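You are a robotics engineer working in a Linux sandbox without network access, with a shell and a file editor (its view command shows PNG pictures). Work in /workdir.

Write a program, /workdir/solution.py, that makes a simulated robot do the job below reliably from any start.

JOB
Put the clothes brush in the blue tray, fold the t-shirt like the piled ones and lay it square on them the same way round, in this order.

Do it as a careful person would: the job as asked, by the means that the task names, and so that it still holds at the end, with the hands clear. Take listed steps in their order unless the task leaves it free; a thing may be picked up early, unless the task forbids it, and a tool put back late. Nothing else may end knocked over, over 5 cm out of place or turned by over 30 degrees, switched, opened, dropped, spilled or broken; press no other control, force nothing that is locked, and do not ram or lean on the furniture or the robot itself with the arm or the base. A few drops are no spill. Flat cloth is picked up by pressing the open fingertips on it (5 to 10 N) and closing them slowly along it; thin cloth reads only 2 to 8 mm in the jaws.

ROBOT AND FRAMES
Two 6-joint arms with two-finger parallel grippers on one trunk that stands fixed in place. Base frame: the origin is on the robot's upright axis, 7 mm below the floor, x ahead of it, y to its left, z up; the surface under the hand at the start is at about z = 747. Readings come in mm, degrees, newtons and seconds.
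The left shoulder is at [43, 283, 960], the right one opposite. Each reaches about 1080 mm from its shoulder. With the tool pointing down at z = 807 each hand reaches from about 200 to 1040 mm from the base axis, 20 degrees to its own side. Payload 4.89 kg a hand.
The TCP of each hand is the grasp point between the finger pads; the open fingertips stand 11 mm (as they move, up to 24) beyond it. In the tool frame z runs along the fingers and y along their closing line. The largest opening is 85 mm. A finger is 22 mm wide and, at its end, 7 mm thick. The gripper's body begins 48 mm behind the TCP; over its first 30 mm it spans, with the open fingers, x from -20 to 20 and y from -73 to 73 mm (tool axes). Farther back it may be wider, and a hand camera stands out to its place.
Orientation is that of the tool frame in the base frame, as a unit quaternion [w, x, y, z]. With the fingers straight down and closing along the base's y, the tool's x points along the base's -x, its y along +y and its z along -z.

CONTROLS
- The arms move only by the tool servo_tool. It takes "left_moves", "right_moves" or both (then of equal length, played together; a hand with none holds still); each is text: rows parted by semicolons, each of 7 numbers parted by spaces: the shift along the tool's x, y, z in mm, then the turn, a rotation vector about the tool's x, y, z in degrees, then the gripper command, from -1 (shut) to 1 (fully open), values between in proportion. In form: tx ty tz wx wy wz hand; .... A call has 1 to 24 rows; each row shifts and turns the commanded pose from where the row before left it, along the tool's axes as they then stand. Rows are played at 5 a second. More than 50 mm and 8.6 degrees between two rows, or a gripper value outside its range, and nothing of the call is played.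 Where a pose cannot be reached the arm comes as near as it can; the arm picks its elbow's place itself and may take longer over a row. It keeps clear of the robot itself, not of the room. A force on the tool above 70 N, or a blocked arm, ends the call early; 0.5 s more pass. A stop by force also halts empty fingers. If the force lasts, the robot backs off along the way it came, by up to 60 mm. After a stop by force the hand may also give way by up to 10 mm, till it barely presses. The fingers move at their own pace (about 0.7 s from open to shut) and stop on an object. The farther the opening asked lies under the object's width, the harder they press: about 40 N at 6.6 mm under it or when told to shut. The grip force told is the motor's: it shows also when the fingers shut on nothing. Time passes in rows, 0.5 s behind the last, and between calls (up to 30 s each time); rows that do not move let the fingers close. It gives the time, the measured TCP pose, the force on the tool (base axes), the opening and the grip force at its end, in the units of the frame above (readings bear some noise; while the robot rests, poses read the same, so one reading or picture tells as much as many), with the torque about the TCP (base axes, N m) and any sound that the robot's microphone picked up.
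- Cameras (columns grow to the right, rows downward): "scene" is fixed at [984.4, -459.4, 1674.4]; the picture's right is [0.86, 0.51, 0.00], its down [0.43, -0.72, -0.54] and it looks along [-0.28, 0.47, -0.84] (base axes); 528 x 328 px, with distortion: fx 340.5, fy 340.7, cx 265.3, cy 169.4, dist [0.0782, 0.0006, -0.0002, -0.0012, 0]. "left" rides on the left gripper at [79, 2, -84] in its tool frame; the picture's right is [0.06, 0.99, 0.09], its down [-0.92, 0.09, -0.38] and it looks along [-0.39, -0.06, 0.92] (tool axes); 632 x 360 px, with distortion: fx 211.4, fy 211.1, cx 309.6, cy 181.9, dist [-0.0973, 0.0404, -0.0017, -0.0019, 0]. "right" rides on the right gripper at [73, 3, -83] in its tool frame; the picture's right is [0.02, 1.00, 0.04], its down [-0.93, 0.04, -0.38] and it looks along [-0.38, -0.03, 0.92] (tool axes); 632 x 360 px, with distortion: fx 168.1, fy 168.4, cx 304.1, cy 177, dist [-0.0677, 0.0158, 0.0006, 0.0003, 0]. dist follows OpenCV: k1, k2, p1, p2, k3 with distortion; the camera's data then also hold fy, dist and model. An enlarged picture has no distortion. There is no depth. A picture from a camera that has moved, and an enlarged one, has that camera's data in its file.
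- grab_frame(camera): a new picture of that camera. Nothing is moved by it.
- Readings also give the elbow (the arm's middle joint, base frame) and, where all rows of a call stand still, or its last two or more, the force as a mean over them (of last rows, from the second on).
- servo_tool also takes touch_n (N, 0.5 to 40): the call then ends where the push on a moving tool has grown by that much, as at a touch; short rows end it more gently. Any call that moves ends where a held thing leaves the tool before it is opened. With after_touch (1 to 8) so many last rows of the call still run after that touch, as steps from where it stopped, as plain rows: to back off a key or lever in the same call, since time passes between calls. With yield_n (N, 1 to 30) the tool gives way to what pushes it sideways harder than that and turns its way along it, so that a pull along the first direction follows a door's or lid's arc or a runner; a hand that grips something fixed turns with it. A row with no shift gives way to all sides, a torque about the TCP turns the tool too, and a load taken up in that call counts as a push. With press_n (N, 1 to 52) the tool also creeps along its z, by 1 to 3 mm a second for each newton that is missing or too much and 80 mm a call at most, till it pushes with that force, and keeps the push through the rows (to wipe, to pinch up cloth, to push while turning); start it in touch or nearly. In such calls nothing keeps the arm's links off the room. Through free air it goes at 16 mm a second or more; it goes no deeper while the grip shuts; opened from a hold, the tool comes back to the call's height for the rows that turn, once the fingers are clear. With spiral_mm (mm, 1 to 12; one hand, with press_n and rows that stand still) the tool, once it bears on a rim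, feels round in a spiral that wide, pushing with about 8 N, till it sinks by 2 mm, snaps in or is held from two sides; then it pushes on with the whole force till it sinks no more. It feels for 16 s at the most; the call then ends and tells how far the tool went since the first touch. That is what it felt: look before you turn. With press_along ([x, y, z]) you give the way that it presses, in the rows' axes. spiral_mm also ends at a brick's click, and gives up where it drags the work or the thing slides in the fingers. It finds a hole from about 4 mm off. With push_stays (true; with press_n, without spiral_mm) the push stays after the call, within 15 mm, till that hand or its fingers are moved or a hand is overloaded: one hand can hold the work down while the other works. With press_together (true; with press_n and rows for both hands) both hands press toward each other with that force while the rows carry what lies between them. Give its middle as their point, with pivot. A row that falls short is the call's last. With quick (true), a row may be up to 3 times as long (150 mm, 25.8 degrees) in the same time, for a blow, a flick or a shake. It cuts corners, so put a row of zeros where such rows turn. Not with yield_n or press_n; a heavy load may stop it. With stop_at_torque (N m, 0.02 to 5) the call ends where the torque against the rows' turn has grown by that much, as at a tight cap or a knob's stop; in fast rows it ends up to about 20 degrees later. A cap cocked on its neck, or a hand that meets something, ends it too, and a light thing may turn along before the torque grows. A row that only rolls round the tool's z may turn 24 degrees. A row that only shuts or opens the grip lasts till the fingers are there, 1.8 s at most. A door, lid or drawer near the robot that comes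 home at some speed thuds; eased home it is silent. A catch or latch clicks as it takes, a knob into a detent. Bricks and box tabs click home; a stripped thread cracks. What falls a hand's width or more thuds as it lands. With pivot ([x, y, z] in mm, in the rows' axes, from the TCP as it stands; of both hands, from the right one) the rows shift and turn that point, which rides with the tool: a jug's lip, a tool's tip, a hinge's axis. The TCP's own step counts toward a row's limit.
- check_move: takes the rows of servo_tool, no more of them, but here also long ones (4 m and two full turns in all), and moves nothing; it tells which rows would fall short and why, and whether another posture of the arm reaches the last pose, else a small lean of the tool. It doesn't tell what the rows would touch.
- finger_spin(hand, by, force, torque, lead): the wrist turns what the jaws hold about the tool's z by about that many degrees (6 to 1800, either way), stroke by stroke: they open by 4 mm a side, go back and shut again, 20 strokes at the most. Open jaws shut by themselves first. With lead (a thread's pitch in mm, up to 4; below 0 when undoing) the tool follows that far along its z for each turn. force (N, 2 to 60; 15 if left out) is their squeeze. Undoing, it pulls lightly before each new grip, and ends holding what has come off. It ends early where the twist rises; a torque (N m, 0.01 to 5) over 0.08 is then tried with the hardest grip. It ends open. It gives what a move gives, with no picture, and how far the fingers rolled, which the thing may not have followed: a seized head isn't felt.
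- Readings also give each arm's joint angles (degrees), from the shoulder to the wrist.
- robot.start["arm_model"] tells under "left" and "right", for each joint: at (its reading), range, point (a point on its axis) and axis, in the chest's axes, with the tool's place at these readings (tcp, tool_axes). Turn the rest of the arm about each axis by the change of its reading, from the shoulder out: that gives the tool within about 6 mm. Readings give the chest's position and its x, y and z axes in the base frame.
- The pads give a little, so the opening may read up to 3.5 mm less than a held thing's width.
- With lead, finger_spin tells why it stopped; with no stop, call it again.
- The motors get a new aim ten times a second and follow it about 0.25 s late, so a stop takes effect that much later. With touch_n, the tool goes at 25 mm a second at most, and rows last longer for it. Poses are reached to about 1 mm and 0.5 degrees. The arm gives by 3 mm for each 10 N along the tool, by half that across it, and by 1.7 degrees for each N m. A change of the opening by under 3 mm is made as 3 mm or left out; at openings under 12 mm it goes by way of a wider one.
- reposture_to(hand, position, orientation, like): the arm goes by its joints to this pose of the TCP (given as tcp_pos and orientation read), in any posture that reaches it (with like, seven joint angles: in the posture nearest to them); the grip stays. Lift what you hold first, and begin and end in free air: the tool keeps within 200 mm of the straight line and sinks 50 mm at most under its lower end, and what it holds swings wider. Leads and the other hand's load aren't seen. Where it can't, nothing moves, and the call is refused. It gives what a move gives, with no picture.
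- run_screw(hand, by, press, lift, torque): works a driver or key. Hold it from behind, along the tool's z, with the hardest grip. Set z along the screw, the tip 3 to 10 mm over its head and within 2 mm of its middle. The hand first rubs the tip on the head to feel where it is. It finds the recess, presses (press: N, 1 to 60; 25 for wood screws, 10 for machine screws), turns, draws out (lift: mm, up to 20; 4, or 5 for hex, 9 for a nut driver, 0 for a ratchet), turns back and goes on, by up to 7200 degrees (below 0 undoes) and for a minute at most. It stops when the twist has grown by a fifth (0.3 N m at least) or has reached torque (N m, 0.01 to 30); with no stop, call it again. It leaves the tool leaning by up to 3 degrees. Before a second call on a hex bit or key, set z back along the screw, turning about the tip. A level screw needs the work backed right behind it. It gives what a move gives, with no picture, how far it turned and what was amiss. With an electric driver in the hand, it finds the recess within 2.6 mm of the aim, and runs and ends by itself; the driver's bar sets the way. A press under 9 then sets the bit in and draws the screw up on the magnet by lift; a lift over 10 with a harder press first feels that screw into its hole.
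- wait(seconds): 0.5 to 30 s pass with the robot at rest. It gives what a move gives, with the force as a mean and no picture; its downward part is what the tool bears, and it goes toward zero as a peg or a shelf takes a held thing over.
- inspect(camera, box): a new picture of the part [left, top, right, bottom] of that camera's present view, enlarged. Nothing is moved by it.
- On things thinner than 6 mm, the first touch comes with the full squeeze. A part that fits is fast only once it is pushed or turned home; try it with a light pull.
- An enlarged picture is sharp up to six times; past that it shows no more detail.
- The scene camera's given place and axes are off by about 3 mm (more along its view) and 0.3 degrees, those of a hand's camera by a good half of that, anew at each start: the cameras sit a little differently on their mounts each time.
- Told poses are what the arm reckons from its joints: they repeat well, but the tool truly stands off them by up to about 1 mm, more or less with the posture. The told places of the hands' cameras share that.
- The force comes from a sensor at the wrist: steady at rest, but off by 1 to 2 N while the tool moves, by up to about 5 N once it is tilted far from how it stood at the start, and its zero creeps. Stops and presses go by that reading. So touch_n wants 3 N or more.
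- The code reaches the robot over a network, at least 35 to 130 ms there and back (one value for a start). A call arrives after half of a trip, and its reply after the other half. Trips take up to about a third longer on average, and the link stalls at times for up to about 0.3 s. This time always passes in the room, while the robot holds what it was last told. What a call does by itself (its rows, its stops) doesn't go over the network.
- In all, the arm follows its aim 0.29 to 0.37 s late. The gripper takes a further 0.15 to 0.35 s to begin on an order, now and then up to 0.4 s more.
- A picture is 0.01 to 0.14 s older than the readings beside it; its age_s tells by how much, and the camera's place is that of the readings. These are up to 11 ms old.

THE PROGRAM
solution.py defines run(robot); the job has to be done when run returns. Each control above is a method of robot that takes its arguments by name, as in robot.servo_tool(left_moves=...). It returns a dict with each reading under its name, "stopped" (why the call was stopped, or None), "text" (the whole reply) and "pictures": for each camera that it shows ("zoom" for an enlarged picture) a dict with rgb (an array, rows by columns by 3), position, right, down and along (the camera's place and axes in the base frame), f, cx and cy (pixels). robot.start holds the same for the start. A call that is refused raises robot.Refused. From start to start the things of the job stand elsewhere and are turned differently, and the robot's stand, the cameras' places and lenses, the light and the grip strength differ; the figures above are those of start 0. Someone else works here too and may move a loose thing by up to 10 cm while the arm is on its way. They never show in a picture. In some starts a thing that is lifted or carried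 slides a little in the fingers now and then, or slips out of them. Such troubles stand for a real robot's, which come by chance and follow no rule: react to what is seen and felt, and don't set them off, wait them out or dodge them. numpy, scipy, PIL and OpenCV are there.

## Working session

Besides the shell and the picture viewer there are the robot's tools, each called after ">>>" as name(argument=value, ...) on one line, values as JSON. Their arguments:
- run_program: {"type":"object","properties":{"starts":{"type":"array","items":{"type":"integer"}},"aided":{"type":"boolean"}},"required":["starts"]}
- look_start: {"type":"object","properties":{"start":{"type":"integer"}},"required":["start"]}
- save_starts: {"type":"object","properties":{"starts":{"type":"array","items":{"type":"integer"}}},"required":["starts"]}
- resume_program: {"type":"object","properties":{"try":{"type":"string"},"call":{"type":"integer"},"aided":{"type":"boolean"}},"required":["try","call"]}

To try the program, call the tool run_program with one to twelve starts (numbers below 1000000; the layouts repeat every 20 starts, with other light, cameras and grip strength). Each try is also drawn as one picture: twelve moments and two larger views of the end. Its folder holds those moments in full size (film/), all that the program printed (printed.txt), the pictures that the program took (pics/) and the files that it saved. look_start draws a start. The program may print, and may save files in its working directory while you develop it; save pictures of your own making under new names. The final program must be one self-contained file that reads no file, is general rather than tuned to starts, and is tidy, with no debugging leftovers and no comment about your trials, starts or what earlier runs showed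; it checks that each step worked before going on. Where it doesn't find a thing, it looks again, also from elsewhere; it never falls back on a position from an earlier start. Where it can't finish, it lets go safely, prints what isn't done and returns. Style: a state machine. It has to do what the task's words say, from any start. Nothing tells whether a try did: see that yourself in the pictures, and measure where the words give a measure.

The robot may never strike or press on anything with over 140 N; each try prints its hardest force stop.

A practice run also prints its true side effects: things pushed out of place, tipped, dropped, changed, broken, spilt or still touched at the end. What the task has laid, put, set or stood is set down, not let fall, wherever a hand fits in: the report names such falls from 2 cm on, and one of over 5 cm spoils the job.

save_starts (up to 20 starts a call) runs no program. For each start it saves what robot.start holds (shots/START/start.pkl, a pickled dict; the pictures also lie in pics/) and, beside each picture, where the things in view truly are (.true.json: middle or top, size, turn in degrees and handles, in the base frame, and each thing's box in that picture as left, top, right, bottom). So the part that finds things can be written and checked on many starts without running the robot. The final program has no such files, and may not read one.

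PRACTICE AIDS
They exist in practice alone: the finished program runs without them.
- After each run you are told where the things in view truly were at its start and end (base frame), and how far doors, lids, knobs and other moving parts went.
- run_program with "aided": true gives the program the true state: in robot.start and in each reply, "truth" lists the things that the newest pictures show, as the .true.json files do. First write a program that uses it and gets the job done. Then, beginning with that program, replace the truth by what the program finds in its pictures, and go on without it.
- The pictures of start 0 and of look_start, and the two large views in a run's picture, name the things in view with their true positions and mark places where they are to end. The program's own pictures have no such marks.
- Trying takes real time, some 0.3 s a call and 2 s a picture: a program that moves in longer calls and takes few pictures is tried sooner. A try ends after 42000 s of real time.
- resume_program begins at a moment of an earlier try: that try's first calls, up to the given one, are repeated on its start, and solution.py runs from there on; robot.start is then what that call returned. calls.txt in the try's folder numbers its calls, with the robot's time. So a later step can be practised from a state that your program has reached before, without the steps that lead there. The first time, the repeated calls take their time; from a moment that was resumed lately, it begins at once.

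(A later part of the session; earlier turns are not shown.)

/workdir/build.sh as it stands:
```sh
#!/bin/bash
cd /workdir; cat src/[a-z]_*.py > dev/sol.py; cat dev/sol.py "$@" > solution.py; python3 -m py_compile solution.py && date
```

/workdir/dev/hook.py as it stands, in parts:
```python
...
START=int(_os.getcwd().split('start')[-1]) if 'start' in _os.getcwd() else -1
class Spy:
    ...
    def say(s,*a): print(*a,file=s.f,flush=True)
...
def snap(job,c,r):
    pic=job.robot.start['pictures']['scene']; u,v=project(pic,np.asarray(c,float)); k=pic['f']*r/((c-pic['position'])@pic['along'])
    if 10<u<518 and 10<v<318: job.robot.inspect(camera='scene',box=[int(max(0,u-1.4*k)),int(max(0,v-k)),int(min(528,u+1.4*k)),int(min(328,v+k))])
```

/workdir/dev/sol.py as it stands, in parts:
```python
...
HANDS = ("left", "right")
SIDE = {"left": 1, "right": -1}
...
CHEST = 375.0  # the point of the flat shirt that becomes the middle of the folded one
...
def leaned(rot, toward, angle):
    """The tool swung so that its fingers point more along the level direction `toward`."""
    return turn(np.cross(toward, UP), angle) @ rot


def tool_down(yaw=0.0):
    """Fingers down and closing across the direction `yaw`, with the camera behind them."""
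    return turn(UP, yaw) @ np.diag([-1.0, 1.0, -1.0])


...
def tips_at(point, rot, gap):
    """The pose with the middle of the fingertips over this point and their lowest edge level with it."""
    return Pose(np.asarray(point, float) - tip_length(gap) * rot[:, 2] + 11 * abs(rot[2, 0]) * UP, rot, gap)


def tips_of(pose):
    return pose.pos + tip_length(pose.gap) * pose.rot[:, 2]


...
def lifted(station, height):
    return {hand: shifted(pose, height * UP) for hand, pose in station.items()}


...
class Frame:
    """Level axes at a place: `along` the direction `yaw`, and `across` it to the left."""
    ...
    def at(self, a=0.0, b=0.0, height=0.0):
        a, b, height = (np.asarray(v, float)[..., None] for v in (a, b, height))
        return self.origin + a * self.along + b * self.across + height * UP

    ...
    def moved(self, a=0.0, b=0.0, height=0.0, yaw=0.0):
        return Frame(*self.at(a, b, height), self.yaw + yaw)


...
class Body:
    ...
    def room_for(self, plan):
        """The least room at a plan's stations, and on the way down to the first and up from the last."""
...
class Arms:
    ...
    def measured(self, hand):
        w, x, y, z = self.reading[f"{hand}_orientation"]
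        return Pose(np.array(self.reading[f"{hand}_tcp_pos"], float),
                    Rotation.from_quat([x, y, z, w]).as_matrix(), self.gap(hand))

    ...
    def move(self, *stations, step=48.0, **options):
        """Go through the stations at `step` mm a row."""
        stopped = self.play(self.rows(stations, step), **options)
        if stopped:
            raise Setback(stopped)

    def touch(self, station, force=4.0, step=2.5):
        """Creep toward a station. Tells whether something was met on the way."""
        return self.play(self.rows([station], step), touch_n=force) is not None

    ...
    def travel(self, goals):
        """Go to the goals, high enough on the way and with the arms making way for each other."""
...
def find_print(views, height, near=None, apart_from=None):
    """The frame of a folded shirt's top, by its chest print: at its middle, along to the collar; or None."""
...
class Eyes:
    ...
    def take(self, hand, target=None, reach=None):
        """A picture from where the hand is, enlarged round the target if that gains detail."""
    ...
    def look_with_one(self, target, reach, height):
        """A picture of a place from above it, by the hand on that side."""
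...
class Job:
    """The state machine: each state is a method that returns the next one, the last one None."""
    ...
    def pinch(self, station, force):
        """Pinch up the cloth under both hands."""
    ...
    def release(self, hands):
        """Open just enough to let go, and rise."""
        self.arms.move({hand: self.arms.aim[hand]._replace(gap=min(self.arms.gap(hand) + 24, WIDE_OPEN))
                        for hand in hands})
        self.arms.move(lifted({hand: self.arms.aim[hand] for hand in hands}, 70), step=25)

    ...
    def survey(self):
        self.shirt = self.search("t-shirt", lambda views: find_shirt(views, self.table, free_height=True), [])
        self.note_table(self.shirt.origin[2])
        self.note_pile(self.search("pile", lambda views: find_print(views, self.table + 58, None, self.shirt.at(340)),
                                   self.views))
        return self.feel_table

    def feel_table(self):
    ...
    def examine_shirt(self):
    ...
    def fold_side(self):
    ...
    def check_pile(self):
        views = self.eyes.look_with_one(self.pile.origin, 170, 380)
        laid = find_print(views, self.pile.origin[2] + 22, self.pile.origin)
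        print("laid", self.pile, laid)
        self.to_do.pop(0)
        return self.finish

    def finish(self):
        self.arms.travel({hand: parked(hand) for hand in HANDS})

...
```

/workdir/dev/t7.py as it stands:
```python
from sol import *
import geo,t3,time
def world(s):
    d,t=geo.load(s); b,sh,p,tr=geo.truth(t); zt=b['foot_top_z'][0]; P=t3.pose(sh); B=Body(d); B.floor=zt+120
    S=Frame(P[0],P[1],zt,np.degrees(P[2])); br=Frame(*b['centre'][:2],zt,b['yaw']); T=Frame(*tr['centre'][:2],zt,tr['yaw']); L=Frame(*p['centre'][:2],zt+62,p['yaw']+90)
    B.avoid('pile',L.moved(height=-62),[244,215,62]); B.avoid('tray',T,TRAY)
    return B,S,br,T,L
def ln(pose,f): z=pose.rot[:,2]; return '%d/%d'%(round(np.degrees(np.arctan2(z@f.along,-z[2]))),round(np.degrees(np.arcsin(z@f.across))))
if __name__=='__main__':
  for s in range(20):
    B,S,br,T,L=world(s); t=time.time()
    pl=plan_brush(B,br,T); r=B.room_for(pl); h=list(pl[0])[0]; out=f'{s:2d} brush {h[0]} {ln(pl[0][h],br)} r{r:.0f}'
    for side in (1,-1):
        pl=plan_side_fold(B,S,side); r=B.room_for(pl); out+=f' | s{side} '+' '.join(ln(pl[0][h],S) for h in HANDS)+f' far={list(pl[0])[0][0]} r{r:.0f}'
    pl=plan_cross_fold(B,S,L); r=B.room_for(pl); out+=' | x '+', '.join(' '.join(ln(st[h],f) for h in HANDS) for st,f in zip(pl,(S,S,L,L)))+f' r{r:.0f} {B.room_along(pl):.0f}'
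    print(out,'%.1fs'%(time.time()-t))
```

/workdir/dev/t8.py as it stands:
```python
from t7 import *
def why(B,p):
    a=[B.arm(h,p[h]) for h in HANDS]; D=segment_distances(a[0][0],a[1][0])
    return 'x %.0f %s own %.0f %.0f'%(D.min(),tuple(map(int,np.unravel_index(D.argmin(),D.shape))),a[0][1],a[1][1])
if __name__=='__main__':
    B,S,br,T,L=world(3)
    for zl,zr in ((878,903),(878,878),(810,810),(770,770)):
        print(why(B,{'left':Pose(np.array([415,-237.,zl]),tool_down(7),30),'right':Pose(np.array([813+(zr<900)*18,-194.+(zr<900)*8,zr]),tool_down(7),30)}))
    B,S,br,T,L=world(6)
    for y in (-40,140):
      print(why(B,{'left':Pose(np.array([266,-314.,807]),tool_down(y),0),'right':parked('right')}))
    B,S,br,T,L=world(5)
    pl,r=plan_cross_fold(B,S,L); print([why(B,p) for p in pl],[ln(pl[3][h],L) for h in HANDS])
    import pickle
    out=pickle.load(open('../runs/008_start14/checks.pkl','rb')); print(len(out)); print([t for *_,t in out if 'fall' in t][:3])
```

View /workdir/dev/sheet.png

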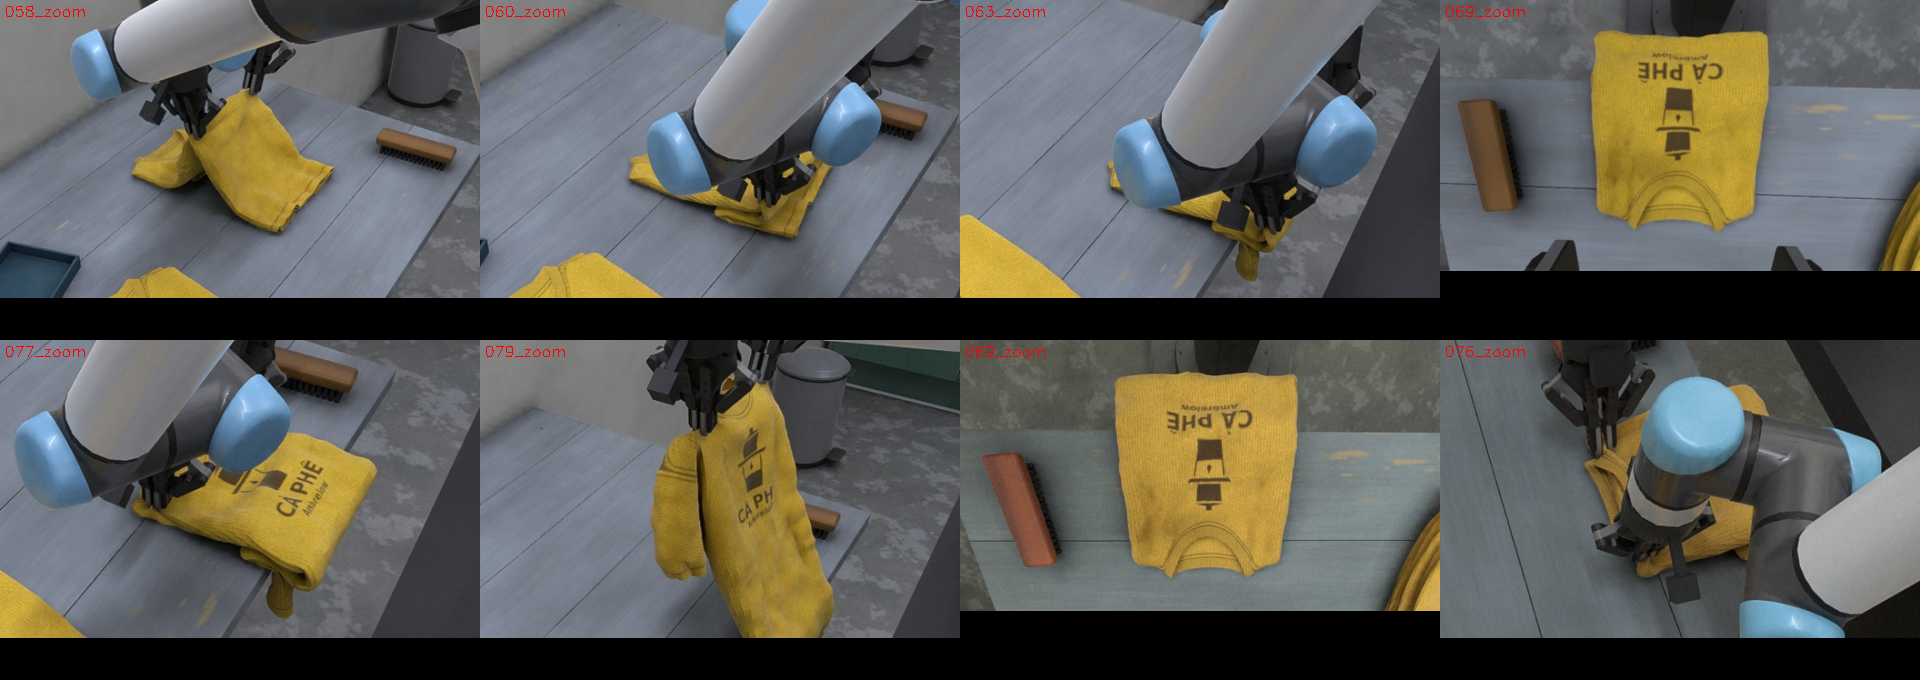

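```bash
cd /workdir/dev && cat > e8.py <<'E'
HEM_PINCH,SHOULDER_PINCH=(25,98),(445,107)
VAR=START//20-13
def run(robot):
    robot=Spy(robot); j=Job(robot); j.survey(); j.feel_table(); A=j.arms
    j.examine_shirt(); j.fold_side(); j.examine_shirt(); j.fold_side(); j.examine_shirt()
    S=j.shirt; P=Frame(481,343,j.table+62,-9)
    def pair(f,a,b,h,g,sw=0):
        return {hand:tips_at(f.at(a,SIDE[hand]*b,h),leaned(leaned(tool_down(f.yaw-90*SIDE[hand]),-SIDE[hand]*f.across,l),f.along,sw),g) for hand,l in zip(HANDS,(15,20))}
    def sides(f,a,b,h,g,l=10):
        return {hand:tips_at(f.at(a,SIDE[hand]*b,h),leaned(tool_down(f.yaw),-SIDE[hand]*f.across,l),g) for hand in HANDS}
    def see(tag,c,r=260): robot.say('@@',tag); snap(j,c,r)
    see('strip',S.at(250)); b=80
    sw=(0,20)[VAR%2]
    j.pinch(pair(S,105,b,8,36),8)
    A.move(pair(S,190,b,110,0,sw),step=25); see('up1',S.at(200,0,50),200); j.eyes.take('left')
    A.move(pair(S,150,b,75,0,sw),pair(S,85,b,14,0,sw/2),step=20); j.release(HANDS); see('tuck',S.at(200),200)
    V=j.eyes.look_with_one(S.at(300),220,380); K=find_print(V,j.table+10,S.at(330)); S=Frame(*K.at(-CHEST)[:2],j.table,K.yaw)
    j.pinch(pair(S,243,b,8,36),8); h=(125,125,100,100)[VAR%4]
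    A.move(pair(S,243+.75*h,b,h,0,sw),step=25); see('up2',S.at(330,0,50),200); j.eyes.take('left')
    A.move(pair(S,170,b,35,0,sw/2),pair(S,125,b,14,0,sw/2),step=20); j.release(HANDS)
    V=j.eyes.look_with_one(S.at(240),170,380); K=find_print(V,j.table+15,S.at(240)); K=Frame(*K.origin[:2],j.table,K.yaw); see('packet',K.origin,170)
    if VAR<4:
        inner,g,a,l=((74,46,0,10),(60,62,0,10),(74,46,15,22),(56,42,0,10))[VAR]
        st=sides(K,a,inner+g/2,12,g,l); A.travel(lifted(st,45)); A.move(st,step=15)
        A.move(st,st,*[sides(K,a,inner+x/2,12,x,l) for x in (g*.66,g*.33,0,0)],press_n=8); see('pinched',K.origin,170)
        A.move(sides(K,a,inner,150,0,l),step=15); see('hang',K.at(0,0,110),170); j.eyes.take('left')
        A.move(sides(P,a,inner,88,0,l),step=25)
        A.move(sides(P,a,inner,30,0,l),step=12)
        A.touch(sides(P,a,inner,2,0,l),4,4); z=tips_of(A.measured('left'))[2]-P.origin[2]+3
        A.move(*[sides(P,a,inner+x/2,z,x,l) for x in (g*.33,g*.66,g,g)]); A.move(sides(P,a,inner+g/2,80,g,l),step=20)
    else:
        a=20
        j.pinch(pair(K,a,80,14,56),10); see('pinched',K.origin,170)
        A.move(pair(K,a,80,230,0),step=25); see('hang',K.at(a,0,150),170); j.eyes.take('left')
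        A.move(pair(P,-90,80,165,0,20),step=30)
        A.move(pair(P,-90,80,130,0,20),pair(P,a+10,80,60,0,25),pair(P,a,80,30,0,10),step=20)
        A.touch(pair(P,a,80,5,0,10),4,4); j.release(HANDS)
    j.body.floor+=50; j.pile=P; j.check_pile(); j.finish(); see('end',P.origin,170)
E
cd ..; ./build.sh dev/hook.py dev/e8.py; cd dev; python3 - <<'E'
from t8 import *
def sides(f,a,b,h,g,l=10):
    return {hand:tips_at(f.at(a,SIDE[hand]*b,h),leaned(tool_down(f.yaw),-SIDE[hand]*f.across,l),g) for hand in HANDS}
def pair(f,a,b,h,g,sw=0,ls=(15,20)):
    return {hand:tips_at(f.at(a,SIDE[hand]*b,h),leaned(leaned(tool_down(f.yaw-90*SIDE[hand]),-SIDE[hand]*f.across,l),f.along,sw),g) for hand,l in zip(HANDS,ls)}
B,S,br,T,P=world(14); K=S.moved(240)
for st in (sides(K,0,56,12,0),sides(K,0,56,150,0),sides(P,0,56,88,0),sides(P,0,74,10,0),sides(P,0,74,10,0,22),sides(P,0,91,10,62),pair(S,85,80,14,0,10),pair(S,150,80,75,0,20),pair(S,190,80,110,0,20)): print(why(B,st))
for s in range(20):
    B,S,br,T,P=world(s); print(s,[round(B.room_for([sides(f,0,70,10,0,l)])) for f in (S.moved(240),P) for l in (10,20)],round(B.room_for([pair(S,85,80,14,0,0)])),end=' | ')
E
```

```text
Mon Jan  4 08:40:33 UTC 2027
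x 50 (9, 9) own 178 174
x 50 (9, 9) own 178 174
x 50 (9, 9) own 142 131
x 86 (9, 9) own 114 114
x 117 (9, 9) own 112 112
x 75 (9, 9) own 111 111
x 98 (8, 8) own 138 102
x 98 (8, 8) own 131 127
x 98 (8, 8) own 134 160
0 [78, 104, 35, 64] 98 | 1 [78, 104, 78, 69] 46 | 2 [78, 104, 78, 104] 98 | 3 [78, 104, 78, 104] 98 | 4 [78, 104, 78, 104] 98 | 5 [78, 104, 3, 0] 98 | 6 [78, 104, 78, 104] 98 | 7 [78, 104, 78, 95] 83 | 8 [78, 104, 78, 104] 98 | 9 [78, 104, 71, 102] 98 | 10 [78, 104, 20, 8] 98 | 11 [78, 104, 62, 74] 98 | 12 [78, 104, 78, 93] 98 | 13 [78, 104, 66, 104] 98 | 14 [78, 104, 78, 104] 98 | 15 [78, 104, 67, 104] 98 | 16 [78, 104, 74, 104] 98 | 17 [78, 104, 78, 104] 97 | 18 [78, 104, 78, 104] 60 | 19 [78, 104, 57, 75] 98 | 
```

```bash
cd /workdir && ls && ls dev src && wc -l src/* && cat dev/e8.py
```

```text
__pycache__
build.sh
dev
pics
runs
shots
solution.py
src
start0
dev:
data
e1.py
e2.py
e3.py
e4.py
e5.py
e6.py
e7.py
e8.py
ed.py
ev.py
full.py
geo.py
hook.py
m_left_0.png
m_left_1.png
m_left_2.png
m_left_3.png
m_right_0.png
m_right_1.png
m_right_2.png
m_right_3.png
m_scene_0.png
m_scene_1.png
m_scene_2.png
m_scene_3.png
mont.py
o1.png
o1.py
o2.py
o2_0.png
o2_1.png
sheet.png
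sheet.py
sol.py
t1.py
t2.py
t3.png
t3.py
t4.py
t5.py
t6.py
t7.py
t8.py
trk.py
var.py
xlib.py

src:
a_head.py
b_arms.py
d_see.py
e_plan.py
f_eyes.py
g_job.py
  143 src/a_head.py
  217 src/b_arms.py
  317 src/d_see.py
  109 src/e_plan.py
   58 src/f_eyes.py
  267 src/g_job.py
 1111 total
HEM_PINCH,SHOULDER_PINCH=(25,98),(445,107)
VAR=START//20-13
def run(robot):
    robot=Spy(robot); j=Job(robot); j.survey(); j.feel_table(); A=j.arms
    j.examine_shirt(); j.fold_side(); j.examine_shirt(); j.fold_side(); j.examine_shirt()
    S=j.shirt; P=Frame(481,343,j.table+62,-9)
    def pair(f,a,b,h,g,sw=0):
        return {hand:tips_at(f.at(a,SIDE[hand]*b,h),leaned(leaned(tool_down(f.yaw-90*SIDE[hand]),-SIDE[hand]*f.across,l),f.along,sw),g) for hand,l in zip(HANDS,(15,20))}
    def sides(f,a,b,h,g,l=10):
        return {hand:tips_at(f.at(a,SIDE[hand]*b,h),leaned(tool_down(f.yaw),-SIDE[hand]*f.across,l),g) for hand in HANDS}
    def see(tag,c,r=260): robot.say('@@',tag); snap(j,c,r)
    see('strip',S.at(250)); b=80
    sw=(0,20)[VAR%2]
    j.pinch(pair(S,105,b,8,36),8)
    A.move(pair(S,190,b,110,0,sw),step=25); see('up1',S.at(200,0,50),200); j.eyes.take('left')
    A.move(pair(S,150,b,75,0,sw),pair(S,85,b,14,0,sw/2),step=20); j.release(HANDS); see('tuck',S.at(200),200)
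    V=j.eyes.look_with_one(S.at(300),220,380); K=find_print(V,j.table+10,S.at(330)); S=Frame(*K.at(-CHEST)[:2],j.table,K.yaw)
    j.pinch(pair(S,243,b,8,36),8); h=(125,125,100,100)[VAR%4]
    A.move(pair(S,243+.75*h,b,h,0,sw),step=25); see('up2',S.at(330,0,50),200); j.eyes.take('left')
    A.move(pair(S,170,b,35,0,sw/2),pair(S,125,b,14,0,sw/2),step=20); j.release(HANDS)
    V=j.eyes.look_with_one(S.at(240),170,380); K=find_print(V,j.table+15,S.at(240)); K=Frame(*K.origin[:2],j.table,K.yaw); see('packet',K.origin,170)
    if VAR<4:
        inner,g,a,l=((74,46,0,10),(60,62,0,10),(74,46,15,22),(56,42,0,10))[VAR]
        st=sides(K,a,inner+g/2,12,g,l); A.travel(lifted(st,45)); A.move(st,step=15)
        A.move(st,st,*[sides(K,a,inner+x/2,12,x,l) for x in (g*.66,g*.33,0,0)],press_n=8); see('pinched',K.origin,170)
        A.move(sides(K,a,inner,150,0,l),step=15); see('hang',K.at(0,0,110),170); j.eyes.take('left')
        A.move(sides(P,a,inner,88,0,l),step=25)
        A.move(sides(P,a,inner,30,0,l),step=12)
        A.touch(sides(P,a,inner,2,0,l),4,4); z=tips_of(A.measured('left'))[2]-P.origin[2]+3
        A.move(*[sides(P,a,inner+x/2,z,x,l) for x in (g*.33,g*.66,g,g)]); A.move(sides(P,a,inner+g/2,80,g,l),step=20)
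    else:
        a=20
        j.pinch(pair(K,a,80,14,56),10); see('pinched',K.origin,170)
        A.move(pair(K,a,80,230,0),step=25); see('hang',K.at(a,0,150),170); j.eyes.take('left')
        A.move(pair(P,-90,80,165,0,20),step=30)
        A.move(pair(P,-90,80,130,0,20),pair(P,a+10,80,60,0,25),pair(P,a,80,30,0,10),step=20)
        A.touch(pair(P,a,80,5,0,10),4,4); j.release(HANDS)
    j.body.floor+=50; j.pile=P; j.check_pile(); j.finish(); see('end',P.origin,170)
```

```bash
cd /workdir && cat src/a_head.py src/b_arms.py
```

```text
"""Put the clothes brush in the tray, fold the t-shirt and lay it on the pile.

The shirt lies print up and has to end print up, so every fold goes under: both
hands pinch the fold line, lift it until the loose part hangs, and lay the doubled
cloth down again. The two sides are folded on the table, the cross fold on the pile.
Lengths are in mm, angles in degrees, places in the base frame.
"""
import itertools
from collections import Counter, namedtuple

import cv2
import numpy as np
from scipy import ndimage, optimize
from scipy.spatial.transform import Rotation

HANDS = ("left", "right")
SIDE = {"left": 1, "right": -1}
OTHER = {"left": "right", "right": "left"}
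UP = np.array([0.0, 0.0, 1.0])
WIDE_OPEN = 85.0
ROOM = 55.0  # that a pose should leave the arms
TRAVEL_HEIGHT = 120.0  # of the TCPs above the table

# The flat shirt in its own axes: from the middle of the hem to the collar, and to the left.
HALF_OUTLINE = [(0, 181), (285, 183), (275, 218), (374, 281), (443, 172), (482, 73), (495, 60), (482, 34)]
OUTLINE = np.array(HALF_OUTLINE + [(a, -b) for a, b in HALF_OUTLINE[::-1]], float)
SHIRT_LENGTH = 495.0
CHEST = 375.0  # the point of the flat shirt that becomes the middle of the folded one
# The chest print as blocks round that point: from, to (along), from, to (across), darkness.
PRINT = [(8, 15, -9, 9, 0.4), (-14, 7, -15, 15, 1.0), (-21, -16, -27, 27, 0.7),
         (-43, -21, 17, 21, 0.3), (-43, -21, -21, -17, 0.3), (-65, -43, -17, 17, 1.0),
         (-93, -76, 15, 50, 0.5), (-93, -76, -50, 4, 0.55), (-107, -100, -33, 33, 0.35)]
FOLDED = np.array([244.0, 215.0])
BRUSH = np.array([140.0, 44.0, 35.0])
TRAY = np.array([210.0, 120.0, 24.0])

BRUSH_GRIP = 33.0  # the TCP above the brush's foot
CARRY_LOW, CARRY_HIGH = 44.0, 105.0  # the carried brush's foot above the table: clear of the tray, of the pile
CLOTH = 4.0  # thickness of the flat shirt
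STROKE = 6.5  # the fingertips above the table where they stroke a turned-over part back
PINCH_GAP, STRIP_GAP = 30.0, 40.0  # the openings that a pinch starts from: on one layer, on the folded strip
# Where a side fold is pinched. It runs narrower at the hem, which spreads while it hangs.
HEM_PINCH, SHOULDER_PINCH = (25.0, 92.0), (445.0, 100.0)
SIDE_LIFT = 192.0  # at this height a sleeve hangs free
CROSS_LINE = 240.0  # the cross fold, from the hem
STRIP_PINCH = 74.0  # along the cross fold, from the middle line
HANG = 240.0  # the doubled strip below the fingertips
LANDING, LAID_AT, LAID_HEIGHT = 122.0, -108.0, 30.0  # the cross fold's way, from the middle of the pile's top


class Failure(Exception):
    """The job can't go on."""


class Setback(Exception):
    """A step went wrong; it is worth letting go and looking afresh."""


# ---------------------------------------------------------------- geometry

Pose = namedtuple("Pose", "pos rot gap")


def unit(v):
    return np.asarray(v, float) / max(np.linalg.norm(v), 1e-9)


def wrap(angle, period=360.0):
    return (angle + period / 2) % period - period / 2


def heading(v):
    return float(np.degrees(np.arctan2(v[1], v[0])))


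def direction(yaw):
    return np.array([np.cos(np.radians(yaw)), np.sin(np.radians(yaw)), 0.0])


def turn(axis, angle):
    return Rotation.from_rotvec(unit(axis) * angle, degrees=True).as_matrix()


def leaned(rot, toward, angle):
    """The tool swung so that its fingers point more along the level direction `toward`."""
    return turn(np.cross(toward, UP), angle) @ rot


def tool_down(yaw=0.0):
    """Fingers down and closing across the direction `yaw`, with the camera behind them."""
    return turn(UP, yaw) @ np.diag([-1.0, 1.0, -1.0])


def tip_length(gap):
    """How far the fingertips stand beyond the TCP at this opening."""
    return float(np.interp(gap, [0, 20, 35, 50, 70, 85], [24.0, 23.6, 22.4, 20.4, 16.0, 11.0]))


def tips_at(point, rot, gap):
    """The pose with the middle of the fingertips over this point and their lowest edge level with it."""
    return Pose(np.asarray(point, float) - tip_length(gap) * rot[:, 2] + 11 * abs(rot[2, 0]) * UP, rot, gap)


def tips_of(pose):
    return pose.pos + tip_length(pose.gap) * pose.rot[:, 2]


def shifted(pose, shift):
    return pose._replace(pos=pose.pos + shift)


def lifted(station, height):
    return {hand: shifted(pose, height * UP) for hand, pose in station.items()}


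def turn_between(a, b):
    return Rotation.from_matrix(a.rot.T @ b.rot).as_rotvec(degrees=True)


def between(a, b, part):
    rot = a.rot @ Rotation.from_rotvec(turn_between(a, b) * part, degrees=True).as_matrix()
    return Pose(a.pos + (b.pos - a.pos) * part, rot, b.gap)


class Frame:
    """Level axes at a place: `along` the direction `yaw`, and `across` it to the left."""

    def __init__(self, x, y, z, yaw=0.0):
        self.origin = np.array([x, y, z], float)
        self.yaw = wrap(float(yaw))
        self.along, self.across = direction(yaw), direction(yaw + 90)

    def at(self, a=0.0, b=0.0, height=0.0):
        a, b, height = (np.asarray(v, float)[..., None] for v in (a, b, height))
        return self.origin + a * self.along + b * self.across + height * UP

    def local(self, point):
        return (np.asarray(point) - self.origin) @ np.array([self.along, self.across]).T

    def moved(self, a=0.0, b=0.0, height=0.0, yaw=0.0):
        return Frame(*self.at(a, b, height), self.yaw + yaw)


# ---------------------------------------------------------------- the arms

def segment_distances(first, second):
    """Clearances between two lists of capsules (end, end, radius), each with each."""
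    p, q, r = (np.array(v)[:, None] for v in zip(*first))
    s, t, w = (np.array(v)[None] for v in zip(*second))
    u, v, d = q - p, t - s, p - s
    uu, vv, uv, ud, vd = ((x * y).sum(-1) for x, y in ((u, u), (v, v), (u, v), (u, d), (v, d)))
    i = np.clip((uv * vd - vv * ud) / np.maximum(uu * vv - uv * uv, 1e-6), 0, 1)
    j = np.clip((uv * i + vd) / vv, 0, 1)
    i = np.clip((uv * j - ud) / uu, 0, 1)
    return np.linalg.norm(d + i[..., None] * u - j[..., None] * v, axis=-1) - r - w


class Body:
    """A capsule model of both arms that tells how much room a pair of poses leaves."""

    UPPER, FORE, OFFSET, WRIST, TOOL = 425.0, 392.0, 134.0, 100.0, 242.0

    def __init__(self, start):
        chest = np.array(start["chest position"], float)
        self.base = {h: chest + start["arm_model"][h]["point"][0] for h in HANDS}
        self.mast = [(chest + [-40, 0, -200], chest + [-40, 0, 900], 60.0)]
        self.things = {}
        self.floor = 0.0  # the height that the TCPs travel above

    def avoid(self, name, frame, size):
        """Keep the wrists and their cameras off a box that stands on this frame."""
        radius = size[2] / 2
        a, b = size[0] / 2 - radius, size[1] / 2 - radius
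        self.things[name] = [(frame.at(-a, y, radius), frame.at(a, y, radius), radius)
                             for y in np.linspace(-b, b, 5)]

    def arm(self, hand, pose):
        """The arm's capsules, and its room against its reach, its joints' ends and itself."""
        base, side = self.base[hand], SIDE[hand]
        x, y, z = pose.rot.T
        wrist3 = pose.pos - self.TOOL * z
        out = np.hypot(*(wrist3 - base)[:2])
        yaw = heading(wrist3 - base) + side * np.degrees(np.arcsin(min(self.OFFSET / out, 1.0)))
        ahead, normal = direction(yaw), direction(yaw + 90)
        inward = -side * normal
        link = unit(np.cross(z, normal))
        wrist2 = wrist3 - self.WRIST * link
        far, high = (wrist2 - base) @ ahead, (wrist2 - base) @ UP
        span = np.hypot(far, high)
        bend = (span ** 2 + self.UPPER ** 2 - self.FORE ** 2) / (2 * self.UPPER * span)
        rise = np.arctan2(high, far) + np.arccos(np.clip(bend, -1, 1))
        elbow = base + self.UPPER * (np.cos(rise) * ahead + np.sin(rise) * UP)
        wrist1 = wrist2 - 127 * inward
        roll = np.degrees(np.arctan2(y @ link, -x @ link))
        spread = (22 + 0.35 * pose.gap) * y
        capsules = [(base - 160 * UP, base + 20 * UP, 65), (base, base + 150 * inward, 62),
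                    (base + 138 * inward, elbow + 138 * inward, 52), (elbow, elbow + 150 * inward, 60),
                    (elbow, wrist1, 42), (wrist1 - 15 * inward, wrist2, 42),
                    (wrist2 - 20 * link, wrist3, 42), (wrist3 - 20 * z, pose.pos - 85 * z, 44),
                    (pose.pos - 105 * z - 45 * x, pose.pos - 92 * z + 82 * x, 27),
                    (pose.pos - 48 * z - spread, pose.pos - 48 * z + spread, 22),
                    (pose.pos - 48 * z, pose.pos + 5 * z, 20)]
        own = segment_distances(capsules[:3] + self.mast, capsules[6:]).min()
        wrist = segment_distances(capsules[4:5], capsules[8:]).min()
        room = min(self.UPPER + self.FORE - span, span - 125, out - self.OFFSET - 20, own, wrist + 20,
                   3 * (170 - abs(roll)), 500 * (0.95 - abs(z @ normal)))
        for thing in self.things.values():
            room = min(room, segment_distances(thing, capsules[7:9]).min() + ROOM - 15)
        return capsules, room

    def room(self, poses):
        """The least room (mm) that these poses, by hand, leave; below zero they can't be taken."""
        arms = [self.arm(hand, pose) for hand, pose in poses.items()]
        room = min(r for _, r in arms)
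        if len(arms) == 2:
            room = min(room, segment_distances(arms[0][0], arms[1][0]).min())
        return room

    def room_along(self, stations):
        """The least room on straight ways through these stations (poses of both hands)."""
        room = np.inf
        for a, b in zip(stations, stations[1:]):
            count = 1 + int(max(np.linalg.norm(a[h].pos - b[h].pos) / 70
                                + np.linalg.norm(turn_between(a[h], b[h])) / 30 for h in b))
            for part in np.arange(1, count + 1) / count:
                room = min(room, self.room({h: between(a[h], b[h], part) for h in b}))
        return room

    def raised(self, station):
        return {hand: shifted(pose, max(self.floor - pose.pos[2], 0) * UP) for hand, pose in station.items()}

    def room_for(self, plan):
        """The least room at a plan's stations, and on the way down to the first and up from the last."""
        room = np.inf
        for station in (*plan, self.raised(plan[0]), self.raised(plan[-1])):
            room = min(room, self.room(station))
            if room < 0:
                break
        return room

    def ranked(self, plans, room_of=None):
        """The plans (lists of stations) that leave full room in their order, then the others, the roomiest first."""
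        tight = []
        for plan in plans:
            room = (room_of or self.room_for)(plan)
            if room >= ROOM:
                yield plan
            else:
                tight.append((round(room / 2), plan))
        for _, plan in sorted(tight, key=lambda entry: -entry[0]):
            yield plan

    def choose(self, plans, room_of=None):
        return next(self.ranked(plans, room_of))


def parked(hand):
    """A pose high on the hand's own side that leaves the table to the other arm."""
    return Pose(np.array([400.0, 640.0 * SIDE[hand], 1200.0]), tool_down(), WIDE_OPEN)


class Arms:
    """Moves the hands through stations: poses by hand, reached together along straight lines."""

    def __init__(self, robot):
        self.robot = robot
        self.reading = dict(robot.start)
        self.body = Body(robot.start)
        self.aim = {hand: self.measured(hand) for hand in HANDS}

    def measured(self, hand):
        w, x, y, z = self.reading[f"{hand}_orientation"]
        return Pose(np.array(self.reading[f"{hand}_tcp_pos"], float),
                    Rotation.from_quat([x, y, z, w]).as_matrix(), self.gap(hand))

    def gap(self, hand):
        return float(self.reading[f"{hand}_finger_gap"])

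    def holds(self, hand):
        return self.aim[hand].gap == 0 and self.gap(hand) > 1.2

    def rows_text(self, rows):
        text = {}
        for hand in rows[0]:
            poses = [self.aim[hand]] + [row[hand] for row in rows]
            numbers = [(*(b.pos - a.pos) @ a.rot, *turn_between(a, b), np.clip(2 * b.gap / WIDE_OPEN - 1, -1, 1))
                       for a, b in zip(poses, poses[1:])]
            text[f"{hand}_moves"] = "; ".join(" ".join(f"{n:.3f}" for n in row) for row in numbers)
        return text

    def play(self, rows, **options):
        """Play rows (a station each). Gives why the robot stopped early, or None."""
        for first in range(0, len(rows), 24):
            part = rows[first:first + 24]
            reply = self.robot.servo_tool(**self.rows_text(part), **options)
            self.reading.update(reply)
            short = False
            for hand, wanted in part[-1].items():
                pose = self.measured(hand)._replace(gap=wanted.gap)
                off = max(np.linalg.norm(pose.pos - wanted.pos), 2 * np.linalg.norm(turn_between(pose, wanted)))
                if reply["stopped"] or "press_n" in options or off > 6:
                    push = max(-np.dot(self.reading[f"{hand}_contact_force"], pose.rot[:, 2]), 0)
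                    wanted = shifted(pose, 0.3 * push * pose.rot[:, 2])
                self.aim[hand] = wanted
                short |= off > 15 and "press_n" not in options
            if reply["stopped"] or short:
                return reply["stopped"] or "an arm fell short of its pose"
        return None

    def rows(self, stations, step):
        now, rows = {hand: self.aim[hand] for station in stations for hand in station}, []
        for station in stations:
            goal = {**now, **station}
            count = 1 + int(max(max(np.linalg.norm(goal[h].pos - now[h].pos) / step,
                                    np.linalg.norm(turn_between(now[h], goal[h])) / 8) for h in now))
            rows += [{h: between(now[h], goal[h], (i + 1) / count) for h in now} for i in range(count)]
            now = goal
        return rows

    def move(self, *stations, step=48.0, **options):
        """Go through the stations at `step` mm a row."""
        stopped = self.play(self.rows(stations, step), **options)
        if stopped:
            raise Setback(stopped)

    def touch(self, station, force=4.0, step=2.5):
        """Creep toward a station. Tells whether something was met on the way."""
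        return self.play(self.rows([station], step), touch_n=force) is not None

    def grip(self, hands, *gaps, **options):
        self.move(*({hand: self.aim[hand]._replace(gap=gap) for hand in hands} for gap in gaps), **options)

    def in_reach(self, stations):
        """The robot's own word on a way through these stations."""
        return "fall short" not in self.robot.check_move(**self.rows_text(stations))["text"]

    def travel(self, goals):
        """Go to the goals, high enough on the way and with the arms making way for each other."""
        body = self.body
        begin, end = body.raised(self.aim), body.raised({**self.aim, **goals})
        aside = {h: Pose(np.array([480, 380 * SIDE[h], body.floor + 120]), tool_down(), end[h].gap) for h in HANDS}
        routes = [[]] + [[{**begin, h: end[h]}] for h in HANDS]
        for h in HANDS:
            routes += [[{h: aside[h], OTHER[h]: between(begin[OTHER[h]], end[OTHER[h]], 0.5)}]]
        for h in HANDS:
            middle = between(begin[h], end[h], 0.5)
            routes += [[{**end, h: middle._replace(rot=turn(UP, 180) @ middle.rot)}]]
        routes += [[aside]]
        for h in HANDS:
            routes += [[{**begin, h: aside[h]}, {**end, h: aside[h]}]]
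        for h, k in itertools.product(HANDS, HANDS):
            routes += [[{**begin, h: aside[h]}, aside, {**end, k: aside[k]}]]
        spare = ROOM - min(ROOM, body.room(begin), body.room(end)) + 2
        ranked = body.ranked(([begin, *via, end] for via in routes), lambda route: body.room_along(route) + spare)
        for route in itertools.islice(ranked, 6):
            if self.in_reach([*route, {**end, **goals}]):
                return self.move(*route, goals)
        raise Setback("the arms have no free way there")
```

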